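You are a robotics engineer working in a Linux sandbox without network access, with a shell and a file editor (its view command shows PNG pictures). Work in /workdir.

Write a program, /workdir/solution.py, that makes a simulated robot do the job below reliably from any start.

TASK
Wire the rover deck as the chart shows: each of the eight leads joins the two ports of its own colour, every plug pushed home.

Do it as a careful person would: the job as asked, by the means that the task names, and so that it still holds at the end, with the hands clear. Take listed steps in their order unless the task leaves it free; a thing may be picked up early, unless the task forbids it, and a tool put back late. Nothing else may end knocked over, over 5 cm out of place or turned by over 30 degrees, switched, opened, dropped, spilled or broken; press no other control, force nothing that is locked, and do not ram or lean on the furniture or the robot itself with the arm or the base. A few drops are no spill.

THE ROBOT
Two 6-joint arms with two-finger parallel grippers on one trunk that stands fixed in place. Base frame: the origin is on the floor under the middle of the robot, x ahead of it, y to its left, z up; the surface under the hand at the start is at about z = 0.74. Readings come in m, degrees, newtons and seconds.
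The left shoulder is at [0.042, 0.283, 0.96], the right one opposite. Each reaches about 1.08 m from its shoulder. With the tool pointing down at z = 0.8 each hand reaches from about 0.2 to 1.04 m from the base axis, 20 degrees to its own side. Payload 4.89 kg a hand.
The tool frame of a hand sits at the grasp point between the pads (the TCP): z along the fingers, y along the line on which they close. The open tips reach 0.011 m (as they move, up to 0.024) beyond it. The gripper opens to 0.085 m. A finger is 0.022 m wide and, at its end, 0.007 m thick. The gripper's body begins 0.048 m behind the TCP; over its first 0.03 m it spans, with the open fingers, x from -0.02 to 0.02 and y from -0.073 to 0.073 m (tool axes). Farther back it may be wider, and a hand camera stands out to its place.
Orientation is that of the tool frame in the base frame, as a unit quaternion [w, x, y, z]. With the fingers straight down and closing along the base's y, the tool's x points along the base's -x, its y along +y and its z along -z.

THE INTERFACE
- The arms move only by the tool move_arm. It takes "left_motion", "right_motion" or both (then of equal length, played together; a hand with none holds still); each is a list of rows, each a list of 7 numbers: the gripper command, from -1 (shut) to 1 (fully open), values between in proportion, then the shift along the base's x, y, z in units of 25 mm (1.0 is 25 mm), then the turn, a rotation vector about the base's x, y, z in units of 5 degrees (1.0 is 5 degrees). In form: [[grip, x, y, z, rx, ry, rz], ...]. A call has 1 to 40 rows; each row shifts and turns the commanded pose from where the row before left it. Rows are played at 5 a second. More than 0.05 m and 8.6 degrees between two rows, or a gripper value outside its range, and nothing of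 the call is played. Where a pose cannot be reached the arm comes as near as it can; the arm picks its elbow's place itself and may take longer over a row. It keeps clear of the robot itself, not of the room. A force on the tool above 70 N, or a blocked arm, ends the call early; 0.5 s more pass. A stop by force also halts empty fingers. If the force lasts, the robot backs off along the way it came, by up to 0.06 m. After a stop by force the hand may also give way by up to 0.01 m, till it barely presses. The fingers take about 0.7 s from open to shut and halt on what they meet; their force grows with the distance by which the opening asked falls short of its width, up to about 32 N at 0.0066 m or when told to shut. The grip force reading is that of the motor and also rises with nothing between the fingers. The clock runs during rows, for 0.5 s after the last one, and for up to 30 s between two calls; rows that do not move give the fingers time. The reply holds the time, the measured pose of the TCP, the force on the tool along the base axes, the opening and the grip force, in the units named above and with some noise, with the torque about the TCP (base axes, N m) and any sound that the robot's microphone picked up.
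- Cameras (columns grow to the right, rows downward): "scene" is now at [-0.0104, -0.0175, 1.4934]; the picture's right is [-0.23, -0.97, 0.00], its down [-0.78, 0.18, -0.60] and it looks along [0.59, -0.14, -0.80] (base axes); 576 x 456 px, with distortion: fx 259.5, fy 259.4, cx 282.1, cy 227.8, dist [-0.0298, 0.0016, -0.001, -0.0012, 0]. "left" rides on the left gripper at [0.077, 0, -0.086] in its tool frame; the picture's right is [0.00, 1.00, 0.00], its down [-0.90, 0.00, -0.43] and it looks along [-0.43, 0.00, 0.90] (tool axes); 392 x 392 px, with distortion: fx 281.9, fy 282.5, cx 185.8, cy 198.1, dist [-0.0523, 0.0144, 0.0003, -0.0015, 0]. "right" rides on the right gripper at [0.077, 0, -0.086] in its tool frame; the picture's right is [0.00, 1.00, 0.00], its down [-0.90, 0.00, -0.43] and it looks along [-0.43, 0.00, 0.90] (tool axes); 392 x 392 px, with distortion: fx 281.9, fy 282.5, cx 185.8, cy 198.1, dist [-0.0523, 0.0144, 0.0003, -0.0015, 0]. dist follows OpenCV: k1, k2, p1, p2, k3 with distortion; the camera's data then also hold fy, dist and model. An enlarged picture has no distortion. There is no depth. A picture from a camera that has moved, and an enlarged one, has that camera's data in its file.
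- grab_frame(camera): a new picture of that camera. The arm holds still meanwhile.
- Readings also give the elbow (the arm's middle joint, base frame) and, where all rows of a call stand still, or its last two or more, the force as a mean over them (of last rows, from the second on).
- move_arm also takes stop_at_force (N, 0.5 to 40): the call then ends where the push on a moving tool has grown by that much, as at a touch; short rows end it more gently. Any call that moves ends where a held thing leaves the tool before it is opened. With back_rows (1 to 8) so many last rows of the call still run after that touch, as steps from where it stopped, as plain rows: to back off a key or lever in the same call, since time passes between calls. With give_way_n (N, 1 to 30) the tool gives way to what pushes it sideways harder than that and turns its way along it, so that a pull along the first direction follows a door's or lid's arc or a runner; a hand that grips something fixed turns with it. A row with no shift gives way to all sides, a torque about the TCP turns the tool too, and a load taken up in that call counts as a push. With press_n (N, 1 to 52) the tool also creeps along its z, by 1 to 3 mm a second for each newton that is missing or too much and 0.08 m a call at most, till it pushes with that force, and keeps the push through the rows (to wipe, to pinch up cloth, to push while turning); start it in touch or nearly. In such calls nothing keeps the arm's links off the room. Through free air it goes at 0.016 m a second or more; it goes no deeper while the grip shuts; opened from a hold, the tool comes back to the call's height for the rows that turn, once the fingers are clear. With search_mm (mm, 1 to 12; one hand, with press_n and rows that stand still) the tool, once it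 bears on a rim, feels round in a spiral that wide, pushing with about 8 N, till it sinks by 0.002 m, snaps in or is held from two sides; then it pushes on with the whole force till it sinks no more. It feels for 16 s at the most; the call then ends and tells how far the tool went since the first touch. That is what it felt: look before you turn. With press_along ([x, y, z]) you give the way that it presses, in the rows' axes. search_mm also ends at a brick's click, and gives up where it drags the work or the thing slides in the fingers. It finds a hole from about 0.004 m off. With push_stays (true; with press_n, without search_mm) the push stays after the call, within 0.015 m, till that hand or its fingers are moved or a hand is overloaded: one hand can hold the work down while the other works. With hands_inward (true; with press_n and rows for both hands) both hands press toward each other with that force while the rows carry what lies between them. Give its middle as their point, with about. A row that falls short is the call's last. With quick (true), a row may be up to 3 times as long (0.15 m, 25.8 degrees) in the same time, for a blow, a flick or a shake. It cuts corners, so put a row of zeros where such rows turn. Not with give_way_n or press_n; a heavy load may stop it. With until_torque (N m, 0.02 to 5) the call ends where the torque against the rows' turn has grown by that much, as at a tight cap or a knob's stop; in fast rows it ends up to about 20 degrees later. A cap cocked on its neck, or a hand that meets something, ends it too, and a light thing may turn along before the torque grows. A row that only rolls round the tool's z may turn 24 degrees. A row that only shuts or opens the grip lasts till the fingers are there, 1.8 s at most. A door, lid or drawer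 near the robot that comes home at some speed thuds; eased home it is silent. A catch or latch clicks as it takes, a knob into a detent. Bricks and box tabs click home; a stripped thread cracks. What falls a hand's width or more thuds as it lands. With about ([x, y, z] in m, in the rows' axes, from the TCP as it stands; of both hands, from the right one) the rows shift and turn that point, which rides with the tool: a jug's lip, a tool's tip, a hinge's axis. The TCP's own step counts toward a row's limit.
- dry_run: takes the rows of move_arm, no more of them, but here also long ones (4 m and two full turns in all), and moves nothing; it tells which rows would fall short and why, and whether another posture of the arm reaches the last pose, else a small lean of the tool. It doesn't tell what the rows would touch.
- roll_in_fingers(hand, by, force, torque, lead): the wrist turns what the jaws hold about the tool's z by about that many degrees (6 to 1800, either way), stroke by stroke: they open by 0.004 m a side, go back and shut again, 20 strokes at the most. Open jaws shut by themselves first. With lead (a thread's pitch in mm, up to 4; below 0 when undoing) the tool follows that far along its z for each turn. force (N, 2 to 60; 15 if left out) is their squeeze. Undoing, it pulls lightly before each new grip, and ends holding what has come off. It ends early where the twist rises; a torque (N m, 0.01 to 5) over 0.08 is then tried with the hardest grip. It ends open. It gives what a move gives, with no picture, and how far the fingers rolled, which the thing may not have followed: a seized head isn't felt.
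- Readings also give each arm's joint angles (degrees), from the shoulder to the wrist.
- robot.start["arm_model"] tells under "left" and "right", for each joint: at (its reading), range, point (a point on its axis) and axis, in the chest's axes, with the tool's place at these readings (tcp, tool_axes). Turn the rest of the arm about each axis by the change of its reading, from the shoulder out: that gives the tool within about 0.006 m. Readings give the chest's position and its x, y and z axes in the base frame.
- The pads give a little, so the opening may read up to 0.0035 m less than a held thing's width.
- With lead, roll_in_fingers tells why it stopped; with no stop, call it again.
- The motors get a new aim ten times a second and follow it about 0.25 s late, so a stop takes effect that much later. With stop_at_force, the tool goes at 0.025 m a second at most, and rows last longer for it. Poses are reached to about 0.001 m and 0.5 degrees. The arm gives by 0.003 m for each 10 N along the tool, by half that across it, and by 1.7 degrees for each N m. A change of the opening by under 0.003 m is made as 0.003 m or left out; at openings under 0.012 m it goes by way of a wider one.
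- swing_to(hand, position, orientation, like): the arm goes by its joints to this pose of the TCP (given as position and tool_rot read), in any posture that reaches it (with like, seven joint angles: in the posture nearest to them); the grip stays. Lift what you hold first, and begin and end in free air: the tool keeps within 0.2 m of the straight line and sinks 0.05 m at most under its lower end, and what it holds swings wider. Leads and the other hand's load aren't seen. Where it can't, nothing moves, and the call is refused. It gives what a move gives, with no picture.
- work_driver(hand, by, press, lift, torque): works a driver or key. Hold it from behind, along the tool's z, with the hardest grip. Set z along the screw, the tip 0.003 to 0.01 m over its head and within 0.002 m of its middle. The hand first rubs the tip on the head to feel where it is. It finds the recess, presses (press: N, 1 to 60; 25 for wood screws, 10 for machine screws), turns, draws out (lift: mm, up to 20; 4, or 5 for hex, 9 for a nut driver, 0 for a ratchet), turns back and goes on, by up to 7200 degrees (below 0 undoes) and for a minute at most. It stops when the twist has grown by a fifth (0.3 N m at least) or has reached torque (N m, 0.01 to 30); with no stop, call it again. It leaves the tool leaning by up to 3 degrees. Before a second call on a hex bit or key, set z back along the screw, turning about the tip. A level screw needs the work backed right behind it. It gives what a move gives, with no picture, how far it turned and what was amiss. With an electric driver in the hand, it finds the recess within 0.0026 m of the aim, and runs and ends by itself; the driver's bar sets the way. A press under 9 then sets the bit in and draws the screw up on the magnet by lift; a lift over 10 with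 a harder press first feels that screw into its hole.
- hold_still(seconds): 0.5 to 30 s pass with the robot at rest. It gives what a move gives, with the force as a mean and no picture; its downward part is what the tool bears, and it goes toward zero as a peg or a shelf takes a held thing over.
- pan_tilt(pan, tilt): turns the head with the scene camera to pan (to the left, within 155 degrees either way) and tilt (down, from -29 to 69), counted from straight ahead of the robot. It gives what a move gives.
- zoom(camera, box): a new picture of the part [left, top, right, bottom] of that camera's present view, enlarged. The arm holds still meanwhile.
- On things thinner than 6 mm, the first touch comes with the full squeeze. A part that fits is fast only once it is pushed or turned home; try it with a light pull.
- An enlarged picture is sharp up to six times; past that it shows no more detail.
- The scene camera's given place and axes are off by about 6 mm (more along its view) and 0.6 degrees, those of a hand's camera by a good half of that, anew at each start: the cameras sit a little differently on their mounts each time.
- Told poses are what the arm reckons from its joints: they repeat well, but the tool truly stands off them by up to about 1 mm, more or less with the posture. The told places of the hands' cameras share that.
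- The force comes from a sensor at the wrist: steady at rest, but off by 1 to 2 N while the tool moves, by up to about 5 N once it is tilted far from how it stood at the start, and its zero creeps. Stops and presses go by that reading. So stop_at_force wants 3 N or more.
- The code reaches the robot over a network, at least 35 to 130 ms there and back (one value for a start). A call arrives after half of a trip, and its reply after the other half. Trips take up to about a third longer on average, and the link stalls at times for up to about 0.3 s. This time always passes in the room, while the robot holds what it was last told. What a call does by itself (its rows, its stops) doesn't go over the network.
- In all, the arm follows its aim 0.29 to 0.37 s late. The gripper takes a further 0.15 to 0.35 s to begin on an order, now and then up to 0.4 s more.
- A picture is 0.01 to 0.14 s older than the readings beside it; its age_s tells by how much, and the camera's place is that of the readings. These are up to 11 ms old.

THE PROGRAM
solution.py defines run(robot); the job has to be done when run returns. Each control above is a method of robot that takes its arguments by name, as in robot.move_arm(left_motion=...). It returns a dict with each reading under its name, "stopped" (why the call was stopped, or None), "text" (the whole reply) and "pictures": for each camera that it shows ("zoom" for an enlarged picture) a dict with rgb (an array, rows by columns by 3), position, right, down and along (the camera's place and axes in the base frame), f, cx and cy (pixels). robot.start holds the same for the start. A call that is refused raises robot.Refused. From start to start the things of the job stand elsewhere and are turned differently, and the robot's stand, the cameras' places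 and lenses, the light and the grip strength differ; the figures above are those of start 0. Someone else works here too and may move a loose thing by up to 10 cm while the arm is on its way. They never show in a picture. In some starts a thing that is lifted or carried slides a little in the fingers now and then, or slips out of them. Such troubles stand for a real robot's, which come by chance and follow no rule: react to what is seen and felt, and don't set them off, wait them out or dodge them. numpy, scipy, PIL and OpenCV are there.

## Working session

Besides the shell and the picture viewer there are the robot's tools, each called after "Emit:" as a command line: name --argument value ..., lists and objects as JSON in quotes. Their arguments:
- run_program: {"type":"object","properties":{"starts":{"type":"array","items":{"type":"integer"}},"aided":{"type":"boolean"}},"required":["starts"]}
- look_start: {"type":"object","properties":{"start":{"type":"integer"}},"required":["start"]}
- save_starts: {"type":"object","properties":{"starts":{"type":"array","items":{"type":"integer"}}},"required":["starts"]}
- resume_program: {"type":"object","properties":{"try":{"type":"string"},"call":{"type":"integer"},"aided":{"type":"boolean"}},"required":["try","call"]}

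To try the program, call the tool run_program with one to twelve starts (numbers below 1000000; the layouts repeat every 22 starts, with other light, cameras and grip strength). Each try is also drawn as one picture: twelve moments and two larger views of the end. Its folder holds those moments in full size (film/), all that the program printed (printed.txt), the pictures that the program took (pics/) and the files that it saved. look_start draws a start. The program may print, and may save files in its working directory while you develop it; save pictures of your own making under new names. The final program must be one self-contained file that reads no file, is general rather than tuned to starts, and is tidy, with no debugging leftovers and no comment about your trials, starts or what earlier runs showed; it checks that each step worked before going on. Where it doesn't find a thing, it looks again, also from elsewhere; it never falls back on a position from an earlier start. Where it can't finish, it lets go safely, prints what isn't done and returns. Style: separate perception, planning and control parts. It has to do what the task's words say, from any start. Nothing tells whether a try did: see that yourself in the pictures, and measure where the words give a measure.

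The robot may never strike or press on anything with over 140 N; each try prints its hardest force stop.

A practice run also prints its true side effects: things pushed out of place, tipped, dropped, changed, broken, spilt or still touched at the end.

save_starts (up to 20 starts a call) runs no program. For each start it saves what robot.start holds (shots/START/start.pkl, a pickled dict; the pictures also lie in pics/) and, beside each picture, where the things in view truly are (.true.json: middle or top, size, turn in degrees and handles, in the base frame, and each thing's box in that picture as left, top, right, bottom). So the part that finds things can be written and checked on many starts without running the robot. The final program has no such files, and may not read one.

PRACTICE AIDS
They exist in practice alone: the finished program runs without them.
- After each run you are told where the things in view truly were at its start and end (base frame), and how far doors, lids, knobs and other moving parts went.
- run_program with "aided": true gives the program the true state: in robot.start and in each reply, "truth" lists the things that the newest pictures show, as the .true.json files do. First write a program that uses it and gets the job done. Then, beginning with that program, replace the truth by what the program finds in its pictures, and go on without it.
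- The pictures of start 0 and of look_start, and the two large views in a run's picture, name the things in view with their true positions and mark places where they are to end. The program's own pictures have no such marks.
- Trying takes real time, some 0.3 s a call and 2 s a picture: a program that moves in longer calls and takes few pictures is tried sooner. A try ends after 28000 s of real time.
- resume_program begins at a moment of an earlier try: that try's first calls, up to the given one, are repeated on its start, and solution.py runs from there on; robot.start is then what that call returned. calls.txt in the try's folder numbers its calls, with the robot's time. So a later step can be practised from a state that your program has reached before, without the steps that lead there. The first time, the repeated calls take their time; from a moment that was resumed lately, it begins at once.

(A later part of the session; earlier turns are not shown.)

```bash
cd /workdir && cat src/p3_planning.py
```

```text
# ======================================================================================
# Planning
# ======================================================================================

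OUTWARD = {"left": 1.0, "right": -1.0}
FINGERTIP = 24 * MM * Z             # in the tool's frame, with the fingers nearly shut
PAD_HALF = 11 * MM
FULL_OPENING = 0.085
RELEASE = 8 * MM                    # how far the fingers open to let a plug go
LONGEST_ROW = 0.048
BEST_SLANT = 43                     # between the tool and a held plug
TRAIL = 0.175                       # how far from its port a lead's free plug comes to rest
ARCH_TOP = 180                      # of a finished lead, in millimetres over the table


class Posture:
    """How an arm stands with its tool at a pose, while the other arm is parked."""
    UPPER_ARM, FOREARM = 0.425, 0.392

    def __init__(self, side, tool):
        shoulder = np.array([0.06, 0.42 * OUTWARD[side], 0.96])
        other_shoulder = np.array([0.19, -0.39 * OUTWARD[side]])
        wrist = tool.p - 0.242 * tool.axis - shoulder
        radius = np.hypot(*wrist[:2])
        self.plane = heading(wrist) + OUTWARD[side] * np.degrees(np.arcsin(min(1.0, 0.134 / radius)))
        ahead, across, _ = turn(Z, self.plane).T
        link = unit(np.cross(across, tool.axis))
        end = wrist + 0.1 * link - (wrist @ across) * across
        stretch = np.linalg.norm(end)
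        cosine = (self.FOREARM ** 2 + stretch ** 2 - self.UPPER_ARM ** 2) / (
            2 * self.FOREARM * stretch)
        bend = np.degrees(np.arctan2(end @ ahead, end[2]) + np.arccos(np.clip(cosine, -1, 1))
                          + np.arctan2(-link[2], -link @ ahead))
        self.roll = heading(link @ tool.R)
        self.housings = shoulder + np.array([wrist, wrist + 0.1 * link, end])
        self.cramped = bool(stretch < 0.158 or radius < 0.19 or np.linalg.norm(
            self.housings[:, :2] - other_shoulder, axis=1).min() < 0.17)
        self.stretched = bool(stretch > 0.79)
        self.possible = (abs(self.roll) < 171 and bend < 262 and abs(tool.axis @ across) < 0.9
                         and not self.cramped and not self.stretched)


def reachable(side, *tools):
    return all(Posture(side, tool).possible for tool in tools)


def within_stretch(side, tool):
    """The tool pose, moved along x as far as it is too near a shoulder or too far out."""
    for _ in range(150):
        posture = Posture(side, tool)
        if posture.cramped == posture.stretched:
            break
        tool = tool.shifted((posture.cramped - posture.stretched) * 2 * MM * X)
    return tool


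def tool_angles(side, tool):
    """Yaw, lean and side lean of the tool, the yaw counted the way the wrist can get there."""
    yaw, lean, side_lean = Rotation.from_matrix(tool.R @ DOWN).as_euler("ZYX", degrees=True)
    posture = Posture(side, tool)
    wound = posture.plane + posture.roll
    return np.array([wound + wrap(yaw - wound), lean, side_lean])


def tool_axes(yaw, lean=0.0, side_lean=0.0):
    return Rotation.from_euler("ZYX", [yaw, lean, side_lean], degrees=True).as_matrix() @ DOWN


def tool_at(place, axes, point=FINGERTIP):
    """The tool pose with those axes that has a point of its own frame at that place."""
    return Pose(place - axes @ point, axes)


def plan_path(side, poses, stride, turn_stride, easing):
    """Tool poses that take the fingertips straight from pose to pose, in steps as asked.

    Each step is spread over easing steps, which keeps a hanging lead from swinging.
    """
    corners = [np.r_[pose(FINGERTIP), tool_angles(side, pose)] for pose in poses]
    states = [corners[0]] * easing
    for start, goal in zip(corners, corners[1:]):
        yaw, lean, side_lean = np.abs(goal - start)[3:]
        count = max(np.linalg.norm((goal - start)[:3]) / stride,
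                    np.hypot(yaw + side_lean, lean) / turn_stride, 1)
        states += list(np.linspace(start, goal, int(np.ceil(count)) + 1)[1:])
    states += [corners[-1]] * (easing - 1)
    path = [poses[0]]
    for first in range(1, len(states) - easing + 1):
        state = np.mean(states[first:first + easing], 0)
        tool = within_stretch(side, tool_at(state[:3], tool_axes(*state[3:])))
        detour = int(np.linalg.norm(tool.p - path[-1].p) / LONGEST_ROW)
        path += [Pose(place, tool.R) for place in np.linspace(path[-1].p, tool.p, detour + 2)[1:]]
    return path


def viewpoint(mount, target, distance, yaw=0.0, slant=0.0, side_slant=0.0):
    """The tool pose from which the hand's camera looks at a target, slant off the vertical."""
    axes = tool_axes(yaw, 25.5 + slant, side_slant)
    return Pose(target - distance * (axes @ mount.axis) - axes @ mount.p, axes)


def shell(x, y, z, step):
    """Points on the faces of a box, each followed by the area that it stands for."""
    axes = [np.linspace(low, high, int(np.ceil((high - low) / step)) + 1) for low, high in (x, y, z)]
    points = grid(*axes)
    points = points[np.any((points == points.min(0)) | (points == points.max(0)), 1)]
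    return np.c_[points, np.full(len(points), step ** 2)]


def finger_boxes(opening):
    """The pad and the back of the finger on the tool's +y side, as ranges in millimetres."""
    half = opening / 2 / MM
    return [((-11, 11), (half, half + 7), (-14, 24)),
            ((-8, 8), (half + 7, half + 13), (-20, 17.5))]


@lru_cache(maxsize=None)
def hand_surface(opening):
    """Points on the hand and the wrist (tool's frame) and their areas in square centimetres."""
    half = opening / 2 / MM
    one_side = np.concatenate([shell(*box, 2.5) for box in finger_boxes(opening)] + [
        shell((-21, 21), (0, half + 17), (-66, -13), 6),
        shell((-15, 15), (half, half + 25), (-30, -15), 6),
        shell((-15, 15), (half, half + 35), (-45, -25), 7),
        shell((-15, 15), (half, half + 47), (-58, -39), 7),
        shell((-21, 21), (0, half + 59), (-90, -50), 8)])
    drums = [np.c_[ring(radius, 24, z), np.full(24, 100)]
             for radius, levels in ((41, range(-148, -77, 10)), (52, range(-300, -150, 12)))
             for z in levels]
    points = np.concatenate([one_side, one_side * [1, -1, 1, 1], *drums,
                             shell((35, 99), (-17, 17), (-115, -82), 8),
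                             shell((-58, -35), (-25, 25), (-132, -83), 8)])
    return points[:, :3] * MM, points[:, 3] / 100


class Terrain:
    """Heights over the table: of what an arm must not touch, and of what it had better avoid."""
    CORNER = np.array([-400, -700])
    SIZE = np.array([950, 1401])
    HOUSING = np.concatenate([ring(0.068 * np.sin(angle), 14, -0.068 * np.cos(angle))
                              for angle in np.radians([12, 35, 60, 90])])

    def __init__(self, side, deck, seated, litter, margin):
        self.side, self.deck = side, deck
        self.floor = np.zeros(self.SIZE, np.float32)
        for *area, top in (PLATE, *MODULES, *CLUTTER, WALL):
            self.raise_to(self.floor, area, top)
        for *area, top in CHARTS:
            slope = CHART_SLOPE * np.arange(area[1] - area[0] + 1)
            self.raise_to(self.floor, area, np.minimum(slope, top)[:, None])
        self.solid = self.floor.copy()
        np.maximum.at(self.solid, self.cells(litter), litter[:, 2] / MM)
        for colour, index in seated:
            x, y, z = PORTS[colour][index]
            for half, height in ((9, 26), (5, 39)):
                self.raise_to(self.solid, (x - half, x + half, y - half, y + half), z + height)
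        self.widened = np.maximum(self.solid, ndimage.maximum_filter(self.floor, 2 * margin + 1))
        self.soft = np.full(self.SIZE, 70, np.float32)
        self.part(self.soft, FREE_TABLE)[:] = 0
        self.soft = np.maximum(self.soft, ndimage.maximum_filter(self.solid, 9))
        for colour in PORTS:
            if {(colour, 0), (colour, 1)} <= set(seated):
                ends = [(np.array(place[:2]) - self.CORNER)[::-1].tolist() for place in PORTS[colour]]
                cv2.line(self.soft, *ends, ARCH_TOP, 30)

    def part(self, heights, area):
        low, high = np.array(area[::2]) - self.CORNER, np.array(area[1::2]) - self.CORNER + 1
        return heights[low[0]:high[0], low[1]:high[1]]

    def raise_to(self, heights, area, top):
        part = self.part(heights, area)
        np.maximum(part, top, out=part, casting="unsafe")

    def cells(self, local):
        cells = np.clip(local[..., :2] / MM - self.CORNER + 0.5, 0, self.SIZE - 1).astype(int)
        return cells[..., 0], cells[..., 1]

    def ground(self, points):
        """The height over the table of what is solid under those points."""
        return self.solid[self.cells(self.deck.inv(points))] * MM

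    def has_room_for(self, plug):
        """Whether a plug can be there at all, rather than in the deck or drawn on the chart."""
        local = self.deck.inv(plug.p)
        x, _, z = local / MM
        return z > self.floor[self.cells(local)] + 1.5 or (x > PLATE[1] and z < 14)

    def landing(self, port, direction):
        """Where a lead's free plug comes to rest when it trails from a port along that heading."""
        return np.r_[(port + TRAIL * toward(direction))[:2], TABLE_Z]

    def crowding(self, tool, opening, wary=True):
        """A cost for the arm's nearness to things: infinite where it touches or does not reach."""
        posture = Posture(self.side, tool)
        if not posture.possible:
            return np.inf
        points, areas = hand_surface(round(opening, 3))
        housings = (self.deck.inv(posture.housings)[:, None] + self.HOUSING).reshape(-1, 3)
        local = np.r_[(self.deck.inv @ tool)(points), housings]
        areas = np.r_[areas, np.full(len(housings), 4.0)]
        cells, heights = self.cells(local), local[:, 2] / MM
        if np.any(heights < (self.widened if wary else self.solid)[cells]):
            return np.inf
        return float(np.sqrt(areas[heights < self.soft[cells]].sum()))

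    def clutter_at(self, spot):
        """The mean height, in millimetres, of what stands around a spot."""
        around = np.concatenate([ring(radius * MM, 16) for radius in range(4, 45, 5)])
        return self.ground(spot + around).mean() / MM


def cheapest(options):
    """Of pairs of a cost and a plan, the one that costs least; its plan is None if none works."""
    return min(((cost, plan) for cost, plan in options if np.isfinite(cost)),
               key=lambda option: option[0], default=(np.inf, None))


def grip_span(kind, held):
    return kind.span(held.R[1])


def slant_of(held):
    """The angle from the tool's axis to the held plug's, toward the hand's camera."""
    return np.degrees(np.arctan2(held.axis[0], held.axis[2]))


def held_pose(slant, depth, roll):
    """A plug between the pads, their corners 3 mm short of its face and depth past its axis."""
    axes = turn(Y, slant)
    along, under = axes[:, 2], -axes[:, 0]
    middle = (((FINGERTIP + PAD_HALF * X) @ along - BODY_HALF + 3 * MM) * along
              + ((FINGERTIP - PAD_HALF * X) @ under - depth) * under)
    return Pose(middle, axes @ turn(Z, roll))


def squared(kind, held, width):
    """A plug's pose once the pads, now that far apart, have turned it to lie flat against them."""
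    upright = turn(Y, slant_of(held))
    roll = heading(upright.T @ held.R[:, 0])
    face = min(range(0, 360, 90), key=lambda face: abs(wrap(face - roll)) / 30
               + abs(kind.span(turn(Z, face)[1]) - width) / MM)
    return Pose(held.p, upright @ turn(Z, face))


def plan_trail(terrain, port, tried):
    """The heading from a port along which the lead's free end is best laid down."""
    outward = OUTWARD[terrain.side]

    def cost(direction):
        spot = terrain.landing(port, direction)
        x, y, _ = terrain.deck.inv(spot) / MM
        if not FREE_TABLE[0] + 45 < x < CHART_FOOT - 60 or y * outward < -50:
            return np.inf
        lane = np.linspace(port, spot, 30)[5:]
        overhead = terrain.soft[terrain.cells(terrain.deck.inv(lane))]
        return (terrain.clutter_at(spot) + 100 * np.mean(overhead > 80)
                + abs(wrap(direction - 90 * outward)) / 10
                + sum(20 * (abs(wrap(direction - old)) < 15) for old in tried))

    return cheapest((cost(direction), direction) for direction in range(0, 360, 5))[1]


@dataclass(frozen=True, eq=False)
class Target:
    """A port, the heading along which the cable is to leave it, and if its far end is loose."""
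    port: np.ndarray
    cable_heading: float
    trailing: bool


def plan_insertion(terrain, kind, held, target):
    """The cost and the tool pose that seat a held plug, the hand leaning away from the cable."""
    def option(yaw):
        tool = Pose(target.port + BODY_HALF * Z, terrain.deck.R @ tool_axes(yaw)) @ held.inv
        cost = terrain.crowding(tool, grip_span(kind, held) + RELEASE, wary=False)
        if np.isinf(cost) or not reachable(terrain.side, tool.shifted(0.03 * Z)):
            return np.inf, None
        from_cable = abs(wrap(heading(-tool.axis) - target.cable_heading))
        return (cost + 8 * ramp(from_cable, 90, 30)
                + (4 if target.trailing else 1) * ramp(from_cable, 180, 90)
                + (Posture(terrain.side, tool).roll / 90) ** 2), tool

    return cheapest(map(option, range(0, 360, 180 if kind.flat else 15)))


def plan_approach(terrain, held, opening, seat, trail):
    """Tool poses that set a hanging lead's free end down beside the deck and draw it inward.

    The cable keeps some of its bend away from the hand, so the plug is tilted against that.
    """
    way, lean, port = toward(trail), toward(heading(-seat.axis)), seat(held.p)
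    runs = np.arange(0.09, 0.135, 0.01)
    run = max(runs[terrain.ground(port + runs[:, None] * way) > 0.02], default=runs[0]) + 0.03
    heights = np.arange(0.03, 0.15, 0.01)

    def option(along, across, swivel):
        tilt = along * way + across * (lean - (lean @ way) * way)
        tool = seat.turned(turn(np.cross(Z, unit(tilt)), np.linalg.norm(tilt)) @ turn(Z, swivel),
                           port)
        low = next((height for height in heights if all(
            np.isfinite(terrain.crowding(tool.shifted(out * way + (height - 0.012) * Z), opening))
            for out in np.arange(0, run / 2, 0.012))), heights[-1])
        poses = [tool.shifted(out * way + height * Z) for out, height in (
            (run + 0.05, 0.15), (run, max(low, 0.09)), (run / 2, low + 0.01), (0.008, low))]
        possible = np.isfinite(sum(terrain.crowding(pose, opening) for pose in poses))
        return (abs(swivel) / 3 - along - across / 2 + low / 0.004 if possible else np.inf), poses

    return cheapest(option(*choice)
                    for choice in product((30, 20, 10, 0), (18, 0), (0, -30, 30, -45, 45)))[1]


@dataclass(frozen=True)
class Grasp:
    tool: Pose
    held: Pose
    opening: float

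    @property
    def up(self):
        """The steepest way up that keeps what lies between the pads clear of them."""
        across = self.tool.R[:, 1]
        return unit(Z - (Z @ across) * across)

    def backed_off(self, distance):
        """The tool on its way in: from above, or along its axis where the cable is above."""
        forward = (self.tool @ self.held).axis
        return self.tool.shifted(distance * max(self.up, -self.tool.axis, key=forward.dot))

    def crowding(self, terrain):
        """The terrain's cost for the grasp, infinite where its way in is not free."""
        cost = terrain.crowding(self.tool, self.opening)
        free = np.isfinite(cost) and all(
            np.isfinite(terrain.crowding(self.backed_off(distance), self.opening))
            for distance in (0.012, 0.03, 0.06))
        return cost if free else np.inf


def plan_grasp(terrain, kind, plug, target):
    """The cost and the grasp by which a plug is best taken to be put into a port."""
    @lru_cache(maxsize=None)
    def seating_cost(slant, face):
        return min(plan_insertion(terrain, kind, held_pose(slant, 6 * MM, face), target)[0], 99)

    def option(face, skew, slant, depth, gap):
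        held = held_pose(slant, depth * MM, face + skew)
        grasp = Grasp(plug @ held.inv, held, grip_span(kind, held) + 2 * gap * MM)
        steepness = -grasp.tool.axis[2]
        cost = grasp.crowding(terrain) if steepness > 0.5 else np.inf
        if np.isinf(cost):
            return cost, None
        sitting = face % 180 * kind.flat
        later = (0.7 * seating_cost(slant + 3 + sag // 2, sitting)
                 + 0.3 * min(seating_cost(slant + 3 + sag, sitting), 30)
                 - min(seating_cost(BEST_SLANT, 0), 15))
        return (cost + later + abs(slant + sag / 2 - BEST_SLANT) / 8 + abs(skew) / 4
                + abs(depth - 7) / 4 + 2 * max(3 - depth, 0) + 12 / gap ** 2
                + 2 * (1 - steepness)), grasp

    sag = int(np.clip(angle_between(plug.axis, Z) - 90, 0, 16))   # under the hand, before it shuts
    skews = (0, -8, 8) if kind.flat else (0, -15, 15, -30, 30)
    depths = (8, kind.thickness / 2 / MM - 1.2, 1.5)
    return cheapest(option(*choice) for choice in product(
        (0, 90, 180, 270), skews, range(30, 61, 5), depths, (6, 4, 2.5)))


def plan_pinch(terrain, kind, plug, cable):
    """The cost and the grasp, from above and on any part, by which a plug can just be moved."""
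    def option(part, width, yaw, lean, side_lean, gap):
        axes = tool_axes(heading(part.axis) + yaw, lean, side_lean)
        width = width or kind.span(plug.R.T @ axes[:, 1])
        opening = width + 2 * gap * MM
        tool = tool_at(part.p + 6 * MM * axes[:, 2], axes)
        rise = max(TABLE_Z + 1 * MM - tool(hand_surface(round(opening, 3))[0])[:, 2].min(), 0)
        tool = tool.shifted(rise / tool.axis[2] * tool.axis)
        upper_tip = tool(FINGERTIP)[2] + abs(axes[2, 1]) * width / 2
        if upper_tip > part.p[2] + min(width, kind.thickness) / 2 - 2.5 * MM:
            return np.inf, None
        grasp = Grasp(tool, tool.inv @ plug, opening)
        return (grasp.crowding(terrain) + np.linalg.norm(part.p - plug.p) / (8 * MM)
                + abs(lean) / 20 + abs(side_lean) / 8 + (rise / (3 * MM)) ** 2 + 8 / gap ** 2
                + (Posture(terrain.side, tool).roll / 120) ** 2), grasp

    places = [(0, None), (-9, None)]
    if abs(plug.axis[2]) < 0.4:
        places += [(9, None), (18, None), (-18, None), (25, kind.pin_width),
                   (-25, 2 * kind.sleeve_radii[0])]
    parts = [(plug.shifted(along * MM * plug.axis), width) for along, width in places]
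    parts += [(pose, 2 * CABLE_RADIUS) for pose in cable]
    return cheapest(option(*part, *choice) for part in parts for choice in product(
        (0, 180), (0, -20, 20), (0, -10, 10, -20, 20), (5, 3, 1.8)))


def plan_drag(terrain, kind, pinch):
    """The cost and the level shift that take a pinched plug to where it can be grasped."""
    plug = pinch.tool @ pinch.held
    held = held_pose(BEST_SLANT, 2 * MM, 0)
    tool = Pose(plug.p, lying(heading(plug.axis))) @ held.inv

    def cost(shift):
        x, y, _ = terrain.deck.inv(plug.p + shift) / MM
        way = [pinch.tool.shifted(share * shift + 4 * MM * Z) for share in np.arange(1, 7) / 6]
        if (not FREE_TABLE[0] + 15 < x < CHART_FOOT - 30 or abs(y) > FREE_TABLE[3] - 50
                or any(np.isinf(terrain.crowding(pose, pinch.opening)) for pose in way)):
            return np.inf
        return (min(terrain.crowding(tool.shifted(shift), kind.width + 0.03), 20) / 2
                + sum(terrain.clutter_at(plug(back * Z) + shift) for back in (0, -0.04, -0.08))
                + 20 * np.linalg.norm(shift) - 8 * (shift @ plug.axis) - abs(y) / 100)

    shifts = [length * toward(direction)
              for length in (0.05, 0.07, 0.1) for direction in range(0, 360, 15)]
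    return cheapest((cost(shift), shift) for shift in shifts)


def plan_clearing(terrain, kind, plug, cable, anchored):
    """The cost, and the pinch and the drag (None: it is lifted) that get a plug into the open."""
    cost, pinch = plan_pinch(terrain, kind, plug, [] if anchored else cable)
    if pinch is None or anchored or plug.p[2] > TABLE_Z + 15 * MM:
        return cost + 6 * (not anchored), (pinch, None)
    drag_cost, shift = plan_drag(terrain, kind, pinch)
    by_cable = np.linalg.norm(pinch.held.p - FINGERTIP) > 0.03
    return cost + min(drag_cost, 10), (pinch, shift if drag_cost < 8 or by_cable else None)


def plan_laying(terrain, kind, held, opening, lanes):
    """Tool poses that lay a held plug down, pin first, at the end of the best of some lanes.

    A lane is the pair of places where the plug starts to sink and where it is to lie.
    """
    def option(start, end, swivel, pitch):
        direction = heading(end - start) + swivel
        lean = np.clip(90 - pitch - abs(slant_of(held)), 0, 50) * np.sign(slant_of(held))
        axes = tool_axes(direction - 180 * (slant_of(held) > 0), lean)
        tool = tool_at(end, axes, held.p)
        points = np.r_[tool(hand_surface(round(opening, 3))[0]),
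                       (tool @ held)(np.concatenate(plug_parts(kind)))]
        tool = tool.shifted((np.max(TABLE_Z + terrain.ground(points) - points[:, 2]) + 0.006) * Z)
        poses = tool_at(start, axes, held.p), tool.shifted(0.03 * Z), tool
        return (sum(terrain.crowding(pose, opening, wary=False) for pose in poses)
                + np.mean([terrain.clutter_at(spot) for spot in np.linspace(start, end, 8)])
                + terrain.clutter_at(end) + abs(swivel) / 20 + pitch / 20), poses

    return cheapest(option(*lane, swivel, pitch) for lane in lanes
                    for swivel in (0, -45, 45, -90, 90) for pitch in (10, 45))[1]


def plan_view(terrain, mount, target, distance, slant, side_slant):
    """A free tool pose from which the hand's camera sees a target about as asked, or None."""
    poses = (viewpoint(mount, target, distance + farther, 0, slant + more, side_slant)
             for more in (0, -10, 10, -20, 20, -30) for farther in (0, 0.05))
    return next((pose for pose in poses if np.isfinite(terrain.crowding(pose, FULL_OPENING))), None)


def plan_showing(terrain, held, opening, spots, cable_heading, eye):
    """Tool poses that show the held plug's side to the camera at eye, the best first."""
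    options = []
    for spot, yaw, side_lean in product(spots, range(0, 360, 15), (-35, -22, 22, 35)):
        tool = tool_at(spot, tool_axes(yaw, 0, side_lean), held.p)
        off_side = 90 - abs(angle_between(eye - spot, tool.R[:, 1]) - 90)
        if off_side < 35:
            options.append((terrain.crowding(tool, opening) + off_side / 8
                            + abs(wrap(yaw - cable_heading)) / 20, tool))
    return [tool for cost, tool in sorted(options, key=lambda o: o[0]) if np.isfinite(cost)]


def plan_withdrawal(side, tool):
    """Tool poses that draw the fingers back from what they have let go, and right the hand."""
    yaw, lean, side_lean = tool_angles(side, tool)
    return [tool_at(tool(FINGERTIP - back * Z) + up * Z, tool_axes(yaw, share * lean, side_lean))
            for back, up, share in ((0.05, 0, 0.75), (0.07, 0.05, 0.5))]


def plan_round(side, deck, anchor, start, goal):
    """Tool poses, nearly upright, that lead the fingertips round the front of a seated plug."""
    ends = [deck.inv(pose(FINGERTIP)) - deck.inv(anchor) for pose in (start, goal)]
    first, last = (np.array([heading(end) % 360, np.hypot(*end[:2]), end[2],
                             tool_angles(side, pose)[0]]) for end, pose in zip(ends, (start, goal)))
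    if abs(last[0] - first[0]) > 225:
        last[0] = first[0] + wrap(last[0] - first[0])
    count = int(abs(last[0] - first[0]) / 40) + 1
    poses = []
    for share in np.arange(1, count) / count:
        direction, radius, height, yaw = first + share * (last - first)
        poses.append(tool_at(anchor + radius * deck.R @ toward(direction) + height * Z,
                             tool_axes(yaw, -10)))
    return poses + [goal]
```

```bash
cd /workdir && cat src/p2_perception.py
```

```text
# ======================================================================================
# Perception
# ======================================================================================

# hue, its tolerance below and above, least saturation
HUES = {"red": (2, 11, 11, 0.45), "orange": (25, 12, 14, 0.45), "yellow": (52, 12, 16, 0.38),
        "green": (133, 28, 22, 0.34), "blue": (211, 22, 11, 0.36),
        "purple": (283, 22, 24, 0.30), "pink": (338, 28, 13, 0.17)}


class View:
    """A picture with its camera: the pose's axes are the picture's right, down and along.

    In a very bright picture, a channel at its limit is taken to be brighter than it reads.
    """

    def __init__(self, picture, mount_error=np.zeros(6), gains=np.ones(3)):
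        self.picture = picture
        self.told = Pose(np.array(picture["position"], float), Rotation.from_matrix(
            np.c_[picture["right"], picture["down"], picture["along"]]).as_matrix())
        self.pose = self.told.nudged(mount_error)
        self.f = picture["f"]
        self.centre = np.array([picture["cx"], picture["cy"]])
        self.raw = np.asarray(picture["rgb"], np.float32) / 255
        glare = 2 * max(float(np.percentile(self.raw[::8, ::8].mean(2), 70)) - 0.75, 0)
        self.rgb = self.raw * np.float32(gains) * (1 + glare * ramp(self.raw, 0.95, 1))

    def project(self, points):
        local = self.pose.inv(points)
        return self.centre + self.f * local[..., :2] / np.maximum(local[..., 2:], 1e-3)

    def rays(self, pixels):
        flat = (np.asarray(pixels, float) - self.centre) / self.f
        return np.concatenate([flat, np.ones_like(flat[..., :1])], -1) @ self.pose.R.T

    def on_level(self, pixels, z):
        rays = self.rays(pixels)
        return self.pose.p + rays * ((z - self.pose.p[2]) / rays[..., 2])[..., None]

    def scale(self, point):
        """Pixels for each metre at that point."""
        return self.f / max(self.pose.inv(point)[2], 0.03)

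    def shows(self, points):
        pixels = self.project(points)
        return np.all((pixels >= 0) & (pixels <= np.array(self.raw.shape[1::-1]) - 1), -1)


def sample(image, pixels, outside=0.0):
    """The image's values at those (column, row) places."""
    if image.ndim == 3:
        return np.stack([sample(image[..., i], pixels, outside) for i in range(3)], -1)
    return ndimage.map_coordinates(image, [pixels[..., 1], pixels[..., 0]], order=1, cval=outside)


def grey_gains(view, table_points):
    """The channel gains that make the table grey."""
    points = table_points[view.shows(table_points)]
    if len(points) < 10:
        return np.ones(3)
    colours = sample(view.raw, view.project(points)) + 1e-3
    level = colours.mean(1)
    usable = (level >= np.percentile(level, 30)) & (colours.max(1) < 0.98)
    colours = colours[usable] if usable.sum() >= 10 else colours
    return 1 / np.median(colours / colours.mean(1, keepdims=True), 0)


def table_around(deck):
    beside = np.r_[-320:-190:15, 200:330:15]
    return deck(grid(np.arange(-70, 230, 15), beside, [0]) * MM)


def colour_score(view, colour, near):
    """How well each pixel fits a lead's colour, from 0 to 1, for things about as far as near."""
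    scale = view.scale(near)
    smooth = cv2.GaussianBlur(view.rgb, (0, 0), float(np.clip(0.25 * MM * scale, 0.5, 1.5)))
    hue, saturation, value = cv2.split(cv2.cvtColor(smooth, cv2.COLOR_RGB2HSV))
    if colour == "white":
        light = smooth.min(2)
        size = int(np.clip(45 * MM * scale, 9, 251)) | 1
        around = cv2.medianBlur(np.uint8(np.clip(light * 200, 0, 255)), size) / np.float32(200)
        return (ramp(light / (around + 0.02), 1.08, 1.28) * ramp(saturation, 0.30, 0.18)
                * ramp(light, 0.25, 0.40))
    middle, below, above, least = HUES[colour]
    off = wrap(hue - middle)
    return (ramp(off, -below - 3, -below + 3) * ramp(off, above + 3, above - 3)
            * ramp(saturation, least - 0.08, least + 0.08) * ramp(value, 0.06, 0.14))


def search_deck(view):
    """The deck's rough pose in an overview, and the share of its ports that show there."""
    middle = np.array([0.55, 0.0, TABLE_Z])
    step = 4 * MM
    xs, ys = np.arange(0.05, 1.1, step), np.arange(-0.7, 0.7, step)
    pixels = view.project(grid(xs, ys, [TABLE_Z + DECK_MIDDLE[2]]))
    maps = {}
    for colour in PORTS:
        seen = sample(colour_score(view, colour, middle), pixels).reshape(len(xs), len(ys))
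        maps[colour] = np.maximum(ndimage.uniform_filter(seen, 5)
                                  - ndimage.uniform_filter(seen, 13), 0)
    best = (-1.0, None)
    for yaw in np.arange(-45, 46, 1.5):
        total = 0
        for colour, index in ALL_PORTS:
            cells = np.round(turn(Z, yaw) @ port_place(colour, index) / step).astype(int)
            total = total + np.roll(maps[colour], -cells[:2], (0, 1))
        i, j = np.unravel_index(np.argmax(total), total.shape)
        if total[i, j] > best[0]:
            best = (total[i, j], Pose(np.array([xs[i], ys[j], TABLE_Z]), turn(Z, yaw)))
    return best[1], best[0] / len(ALL_PORTS)


def find_disc(view, colour, expected, reach):
    """The middle of a port's coloured disc within reach of where it is expected, or None."""
    if not view.shows(expected):
        return None
    score = colour_score(view, colour, expected) * view.rgb.max(2)
    shifts = np.arange(-reach, reach + 1e-9, 1.5 * MM)
    centres = expected + grid(shifts, shifts, [0])
    rim = ring(1.0, 48)
    inside, outside = (sample(score, view.project(centres[:, None] + rim * (PORT_RADIUS + d)))
                       for d in (-1.5 * MM, 2 * MM))
    centre = centres[np.argmax((inside - outside).mean(1))]
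    radii = PORT_RADIUS + np.linspace(-4, 4, 65) * MM
    pixels = view.project(centre + rim[:, None] * radii[:, None])
    profile = sample(view.rgb, pixels)
    change = np.linalg.norm(ndimage.gaussian_filter1d(profile, 4, axis=1, order=1), axis=-1)
    coloured = sample(score, pixels[:, 8]) > 0.08
    edge = (centre + rim * radii[change.argmax(1), None])[coloured, :2]
    if len(edge) < 24:
        return None
    fit = least_squares(lambda c: np.r_[np.linalg.norm(edge - c[:2], axis=1) - c[2],
                                        c[2] - PORT_RADIUS] / MM,
                        np.r_[centre[:2], PORT_RADIUS], loss="cauchy", f_scale=0.3, x_scale=MM)
    if np.sum(np.abs(fit.fun) < 0.6) < 26 or abs(fit.x[2] - PORT_RADIUS) > 1.2 * MM:
        return None
    return np.r_[fit.x[:2], expected[2]]


def sight_ports(view, deck, reach=36 * MM):
    """The ports that show in a view, as pairs of their place on the deck and their pixel."""
    places = [(colour, port_place(colour, index)) for colour, index in ALL_PORTS]
    found = [(place, find_disc(view, colour, deck(place), reach)) for colour, place in places]
    return [(place, view.project(disc)) for place, disc in found if disc is not None]


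def fit_deck(views, deck, mount_spread, deck_spread):
    """Fits the deck's pose and the camera's place on its mount to the ports in some views.

    The spreads tell how far each may be off. Returns both, or None if too few ports fit.
    """
    sightings = [(view, np.array([place for place, _ in ports]), np.array([px for _, px in ports]))
                 for view in views for ports in [sight_ports(view, deck)] if len(ports) >= 5]
    if len(sightings) < max(1, len(views) - 1):
        return None
    spread = np.r_[np.full(3, mount_spread), np.full(3, 2 * mount_spread),
                   deck_spread * np.array([1, 1, 0.01, 5])]

    def deck_at(x):
        return deck.nudged(np.r_[x[6:9], 0, 0, x[9]])

    def misses(x):
        out = []
        for view, places, pixels in sightings:
            local = view.told.nudged(x[:6]).inv(deck_at(x)(places))
            out.append((view.centre + view.f * local[:, :2] / local[:, 2:] - pixels).ravel())
        return np.concatenate(out)

    def residuals(x):
        miss = misses(x) / 0.4
        return np.r_[miss / (1 + (miss / 3) ** 2) ** 0.25, x / spread]

    x = least_squares(residuals, np.zeros(10), x_scale=MM).x
    trace("fit_deck", [len(s[1]) for s in sightings], np.median(np.abs(misses(x))), x[:3] / MM, np.degrees(x[3:6]), deck_at(x).p / MM, heading(deck_at(x).R[:, 0]))
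    return (deck_at(x), x[:6]) if np.median(np.abs(misses(x))) < 1.2 else None


def plug_presence(view, colour, port):
    """How surely a plug stands in a port, from 0 to 1: its colour over the disc and the socket."""
    score = colour_score(view, colour, port)
    columns = port + ring(1.5 * MM, 6)[:, None] + np.outer(np.arange(25, 35) * MM, Z)
    socket = port + grid(np.arange(-3, 7, 0.5), [0], [0]) * MM
    return float(0.7 * sample(score, view.project(columns)).mean(1).max()
                 + 0.3 * sample(score, view.project(socket)).min())


def edge_field(view, near):
    """The view's edges as complex numbers: strength up to 1, at twice their normals' angle."""
    scale = view.scale(near)
    smooth = cv2.GaussianBlur(np.sqrt(view.rgb + 0.02), (0, 0), max(0.3 * MM * scale, 0.9))
    across, down = (cv2.Sobel(smooth, -1, *order) * (MM * scale / 8) for order in ((1, 0), (0, 1)))
    field = np.sum((across + 1j * down) ** 2, -1)
    strength = np.abs(field)
    nearby = ndimage.maximum_filter(strength, int(2 * MM * scale) | 1)
    return field / np.sqrt((strength + 1e-9) * (nearby + 0.06 ** 2))


class PlugEvidence:
    """What a view shows of one colour; known things of that colour are left out of account."""

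    def __init__(self, view, colour, near, known=()):
        self.view = view
        self.score = np.float32(colour_score(view, colour, near))
        self.heeded = np.ones_like(self.score)
        for points in known:
            outline = cv2.convexHull(np.int32(np.clip(view.project(points), -5000, 5000).round()))
            cv2.fillConvexPoly(self.heeded, outline, 0.0)
        self.signed = (2 * self.score - 1) * self.heeded
        self.edges = edge_field(view, near)

    def blobs(self, near):
        """Pixels where the colour lies as thick as on a plug's body, the thickest first."""
        scale = self.view.scale(near)
        own = self.score * self.heeded
        thick = cv2.GaussianBlur(own, (0, 0), 4 * MM * scale)
        thick -= 0.7 * cv2.blur(own, (int(45 * MM * scale),) * 2)
        peaks = (thick == ndimage.maximum_filter(thick, int(20 * MM * scale))) & (thick > 0.33)
        rows, columns = np.nonzero(peaks)
        return np.c_[columns, rows][np.argsort(-thick[rows, columns])]


def lying(yaw, pitch=0.0):
    """The axes of a plug that points along that heading, pitch below the level."""
    return turn(Z, yaw) @ turn(Y, 90 + pitch) @ turn(Z, 180)


def lies_flat(kind, plug):
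    """Whether a plug lies on the table with a broad face down."""
    return (abs(plug.axis[2]) < 0.12 and np.abs(plug.R[2, :2 - kind.flat]).max() > 0.85
            and plug.p[2] < TABLE_Z + kind.thickness / 2 + 2 * MM)


def plug_parts(kind):
    """Points whose hulls are the plug's body, its cable sleeve and its pin."""
    corners = grid([-1, 1], [-1, 1], [-1, 1]) * (
        np.array([kind.thickness / 2, kind.width / 2, BODY_HALF]) - ROUNDING)
    bulges = unit(grid([0, 1], [0, 1], [0, 1])[1:].astype(float)) * ROUNDING
    body = (corners[:, None] + np.sign(corners)[:, None] * bulges).reshape(-1, 3)
    sleeve = np.r_[ring(kind.sleeve_radii[0], 12, -BODY_HALF),
                   ring(kind.sleeve_radii[1], 12, SLEEVE_END)]
    half, tip = kind.pin_width / 2, kind.tip[2]
    if kind.flat:
        pin = grid([-2.25 * MM, 2.25 * MM], [-half, half], [BODY_HALF, tip])
    else:
        pin = np.r_[ring(half, 12, BODY_HALF), ring(half, 12, tip - half / 2),
                    ring(half / 2, 12, tip)]
    return body, sleeve, pin


def outline(parts, pose, view):
    """Points (in their own frame) on the outline of convex parts in a view, and its normals."""
    flats = [np.float32(view.project(pose(part))) for part in parts]
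    hulls = [cv2.convexHull(flat, returnPoints=False).ravel() for flat in flats]
    spacing = 1.2 * MM * view.scale(pose.p)
    points, normals = [], []
    for own, part in enumerate(parts):
        loop = np.r_[hulls[own], hulls[own][0]]
        corners, sides = part[loop], np.diff(flats[own][loop], axis=0)
        way = np.r_[0, np.cumsum(np.linalg.norm(sides, axis=1))]
        steps = np.arange(spacing / 2, way[-1], spacing)
        spots = np.stack([np.interp(steps, way, corners[:, i]) for i in range(3)], -1)
        along = unit(sides[np.searchsorted(way, steps) - 1])
        covers = [flats[other][hulls[other]] for other in range(len(parts)) if other != own]
        free = np.array([all(cv2.pointPolygonTest(cover, (float(u), float(v)), True) < -spacing / 2
                             for cover in covers) for u, v in view.project(pose(spots))], bool)
        free &= spots[:, 2] > SLEEVE_END + 0.5 * MM
        points.append(spots[free])
        normals.append(np.c_[along[:, 1], -along[:, 0]][free])
    return np.concatenate(points), np.concatenate(normals)


def match_outline(kind, pose, evidence, reach):
    """Seeks the colour's edge across the outline: points, normals, edge pixels and weights."""
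    view = evidence.view
    points, normals = outline(plug_parts(kind)[:2], pose, view)
    scale = view.scale(pose.p)
    step, gap = 0.15 * MM, 9
    offsets = np.arange(-int(reach / step) - gap, int(reach / step) + gap + 1) * step
    lines = view.project(pose(points))[:, None] + normals[:, None] * (offsets * scale)[:, None]
    score = ndimage.uniform_filter1d(sample(evidence.score, lines), 7, axis=1)
    heeded = sample(evidence.heeded, lines)
    drop = np.maximum(score[:, :-2 * gap] - score[:, 2 * gap:], 0) * heeded[:, :-2 * gap]
    change = np.linalg.norm(ndimage.gaussian_filter1d(
        sample(view.rgb, lines), 2, axis=1, order=1), axis=-1)[:, gap:-gap]
    nearness = np.exp(-0.5 * (offsets[gap:-gap] / reach) ** 2)
    best = np.argmax(drop * np.sqrt(change) * nearness, axis=1)
    each = np.arange(len(points))
    return points, normals, lines[each, best + gap], drop[each, best]


def fit_plug(kind, start, evidences, spread, reaches=(4, 3, 2, 1.5, 1)):
    """Fits a plug's pose to its outlines. Spread (m, degrees) tells how far start is trusted.

    Returns the pose and the share of the outline that lies on the colour's edge.
    """
    spread = np.r_[spread[:3], np.radians(spread[3:])]
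    step = np.zeros(6)
    for reach in reaches:
        pose = start.nudged(step)
        matches = [(e.view, e.view.scale(pose.p), *match_outline(kind, pose, e, reach * MM))
                   for e in evidences]
        strength = np.concatenate([match[-1] for match in matches])

        def misses(trial):
            moved = start.nudged(trial)
            return np.concatenate([np.sum((view.project(moved(points)) - edge) * normals, 1) / scale
                                   for view, scale, points, normals, edge, _ in matches])

        for _ in range(3):
            miss = misses(step)
            slopes = np.stack([(misses(step + 1e-5 * d) - miss) / 1e-5 for d in np.eye(6)], 1)
            weight = strength / (1 + (miss / (0.3 * reach * MM)) ** 2) / (0.5 * MM) ** 2
            step = step - np.linalg.solve(slopes.T * weight @ slopes + np.diag(spread ** -2.0),
                                          slopes.T * weight @ miss + step / spread ** 2)
    on_edge = (np.abs(misses(step)) < 0.8 * MM) & (strength > 0.3)
    return start.nudged(step), float(np.mean(on_edge)) if len(on_edge) else 0.0


def guess_plug(kind, centres, evidences, pitches=(0, 25, 50, -25)):
    """The pose, about one of the given middles, that best covers the colour in all the views."""
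    body = grid([0], np.array([-1, 0, 1]) * (kind.width / 2 - 2.5 * MM), np.arange(-10, 11, 5) * MM)
    sleeve = grid([0], [-1.5 * MM, 0, 1.5 * MM], np.arange(-26, -14, 3) * MM)
    beside = grid([0], np.array([-1, 1]) * (kind.width / 2 + 4 * MM), np.arange(-22, 15, 6) * MM)
    ahead = grid([0], [-3 * MM, 0, 3 * MM], np.array([18, 22, 26]) * MM)
    points = np.r_[body, sleeve, beside, ahead]
    signs = np.r_[np.ones(len(body) + len(sleeve)), -np.ones(len(beside) + len(ahead))]
    turns = np.array([lying(yaw, pitch) for pitch in pitches for yaw in range(0, 360, 10)])
    spots = centres[:, None, None] + points @ turns.transpose(0, 2, 1)
    total = sum(sample(e.signed, e.view.project(spots)) @ signs for e in evidences)
    i, j = np.unravel_index(np.argmax(total), total.shape)
    return Pose(centres[i], turns[j]), total[i, j] / (len(signs) * len(evidences))


def spot_plugs(kind, near, evidences, most):
    """Rough poses of what may be plugs, seen from several places: the likeliest first."""
    levels = TABLE_Z + np.arange(4, 110, 3) * MM
    guesses = [guess_plug(kind, evidence.view.on_level(pixel, levels), evidences)
               for evidence in evidences for pixel in evidence.blobs(near)[:most]]
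    poses = []
    for pose, cover in sorted(guesses, key=lambda guess: -guess[1]):
        if cover > 0.3 and all(np.linalg.norm(pose.p - other.p) > 15 * MM for other in poses):
            trace("   spot", pose.p / MM, round(heading(pose.axis)), cover)
            poses.append(pose)
    return poses


def locate_plug(kind, near, evidences):
    """The pose of a loose plug in some close views, and how well it fits."""
    starts = []
    for guess in spot_plugs(kind, near, evidences, 2)[:2]:
        starts += [(Pose(guess.p, guess.R @ turn(Z, roll)), -0.03 * (roll != 0))
                   for roll in ((0, 45, -45, 90) if kind.flat else (0, 30, -30))]
        steps = np.arange(-9, 10, 3) * MM
        below = grid(guess.p[0] + steps, guess.p[1] + steps, [TABLE_Z + kind.thickness / 2])
        starts.append((guess_plug(kind, below, evidences, [0])[0], 0.0))
    found = []
    for start, handicap in starts:
        pose, share = fit_plug(kind, start, evidences, (8 * MM, 8 * MM, 8 * MM, 20, 20, 10))
        support = np.hstack([outline_support(kind, pose, np.zeros((1, 3)), e) for e in evidences])
        quality = (share + support.mean()) / 2
        found.append(((quality + handicap - 0.3) * support.size, pose, quality))
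    return max(found, key=lambda entry: entry[0], default=(0.0, None, 0.0))[1:]


def follow_cable(plug, evidences):
    """Poses along a plug's cable, each pointing its way, as far as it shows on the table."""
    place = np.r_[plug(SLEEVE_END * Z)[:2], TABLE_Z + 3 * MM]
    direction, poses = heading(-plug.axis), []
    while len(poses) < 9:
        directions = direction + np.arange(-40, 41, 4)
        ways = np.array([toward(each) for each in directions])
        lines = place + np.linspace(2, 12, 6)[:, None, None] * MM * ways
        cover = np.mean([sample(e.score, e.view.project(lines)) for e in evidences], (0, 1))
        best = np.argmax(ndimage.uniform_filter1d(cover, 5))
        if cover[best] < 0.5:
            break
        place, direction = lines[-1, best], directions[best]
        poses.append(Pose(place, lying(direction + 180)))
    return poses


def lookalikes(deck, colour, seated):
    """The hulls of the fixed things that have a lead's colour."""
    hulls = [port_place(colour, index) + ring(PORT_RADIUS + 1.5 * MM, 16) for index in (0, 1)]
    hulls += [port_place(colour, index) + np.r_[ring(11 * MM, 8), ring(11 * MM, 8, 28 * MM),
                                                ring(6 * MM, 8, 45 * MM)]
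              for index in (0, 1) if (colour, index) in seated]
    return [deck(hull) for hull in hulls]


def find_litter(views, deck, colours, centre, radius):
    """The tops (deck's frame) of the leads of those colours on the table around a place."""
    steps = np.arange(-round(radius / MM), round(radius / MM) + 1)
    cells = (grid(steps, steps, [3]) + np.r_[np.round(deck.inv(centre)[:2] / MM), 0]) * MM
    pixels = [view.project(deck(cells)).reshape(len(steps), len(steps), 2) for view in views]
    heights = np.zeros((len(steps), len(steps)))
    for colour in colours:
        seen = np.uint8(np.min([sample(colour_score(view, colour, centre), places)
                                for view, places in zip(views, pixels)], 0) > 0.5)
        for size, height in ((2, 4 * MM), (8, 12 * MM)):
            thick = cv2.morphologyEx(seen, cv2.MORPH_OPEN, np.ones((size, size), np.uint8))
            heights = np.maximum(heights, height * thick)
    cells[:, 2] = heights.ravel()
    return cells[cells[:, 2] > 0]


def outline_support(kind, pose, shifts, evidence):
    """How well a view bears out each point of a plug's outline, at each shift of a pose."""
    view, edges = evidence.view, evidence.edges
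    points, normals = outline(plug_parts(kind), pose, view)
    pixels = view.project(pose(points) + shifts[:, None])
    limit = np.array(edges.shape[::-1]) - 1

    def at(image, out):
        places = pixels + normals * (out * view.scale(pose.p))
        places = np.clip(places + 0.5, 0, limit).astype(np.int32)
        return image[places[..., 1], places[..., 0]]

    along = np.real(at(edges, 0) * (normals[:, 0] - 1j * normals[:, 1]) ** 2)
    coloured = points[:, 2] < BODY_HALF + 0.1 * MM
    contrast = coloured * (at(evidence.score, -1.2 * MM) - at(evidence.score, 1.2 * MM))
    return (along - 0.25 + 0.5 * contrast) * at(evidence.heeded, 0)


def colour_of(plug, view):
    """The colour of a plug that fills a good part of a view; white shows as none at all."""
    pixels = view.project(plug(grid([-2, 2], [-2, 2], np.arange(-10, 11, 2)) * MM))
    return max(PORTS, key=lambda colour: 0.3 if colour == "white" else sample(
        colour_score(view, colour, plug.p), pixels).mean())


def fit_held(kind, held, tool, own, side):
    """Seeks a plug's pose between the pads, near where it is held to be.

    The hand's own view tells little along its line of sight; the view from the side is trusted
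    less across that line. Returns the pose and each view's support for it.
    """
    sight = unit((held.p - tool.inv(own.view.pose.p)) * (X + Z))
    steps = np.arange(-24, 25) * 0.5 * MM
    shifts = grid(steps, steps[::2]) @ np.array([np.cross(Y, sight), sight])
    angles = np.arange(-24, 37, 3)
    turned = [held.turned(turn(Y, angle), held.p) for angle in angles]
    supports = []
    for evidence in (own, side):
        support = np.array([outline_support(kind, tool @ pose, shifts @ tool.R.T, evidence).sum(1)
                            for pose in turned])
        if evidence is side:
            support = ndimage.maximum_filter1d(support.reshape(len(turned), len(steps), -1), 9, 1)
        supports.append(support.reshape(len(turned), -1))
    surprise = np.abs(angles)[:, None] / 5 + np.linalg.norm(shifts, axis=1) / (2 * MM)
    i, j = np.unravel_index(np.argmax(sum(supports) - surprise), surprise.shape)
    return turned[i].shifted(shifts[j]), [float(support[i, j]) for support in supports]
```

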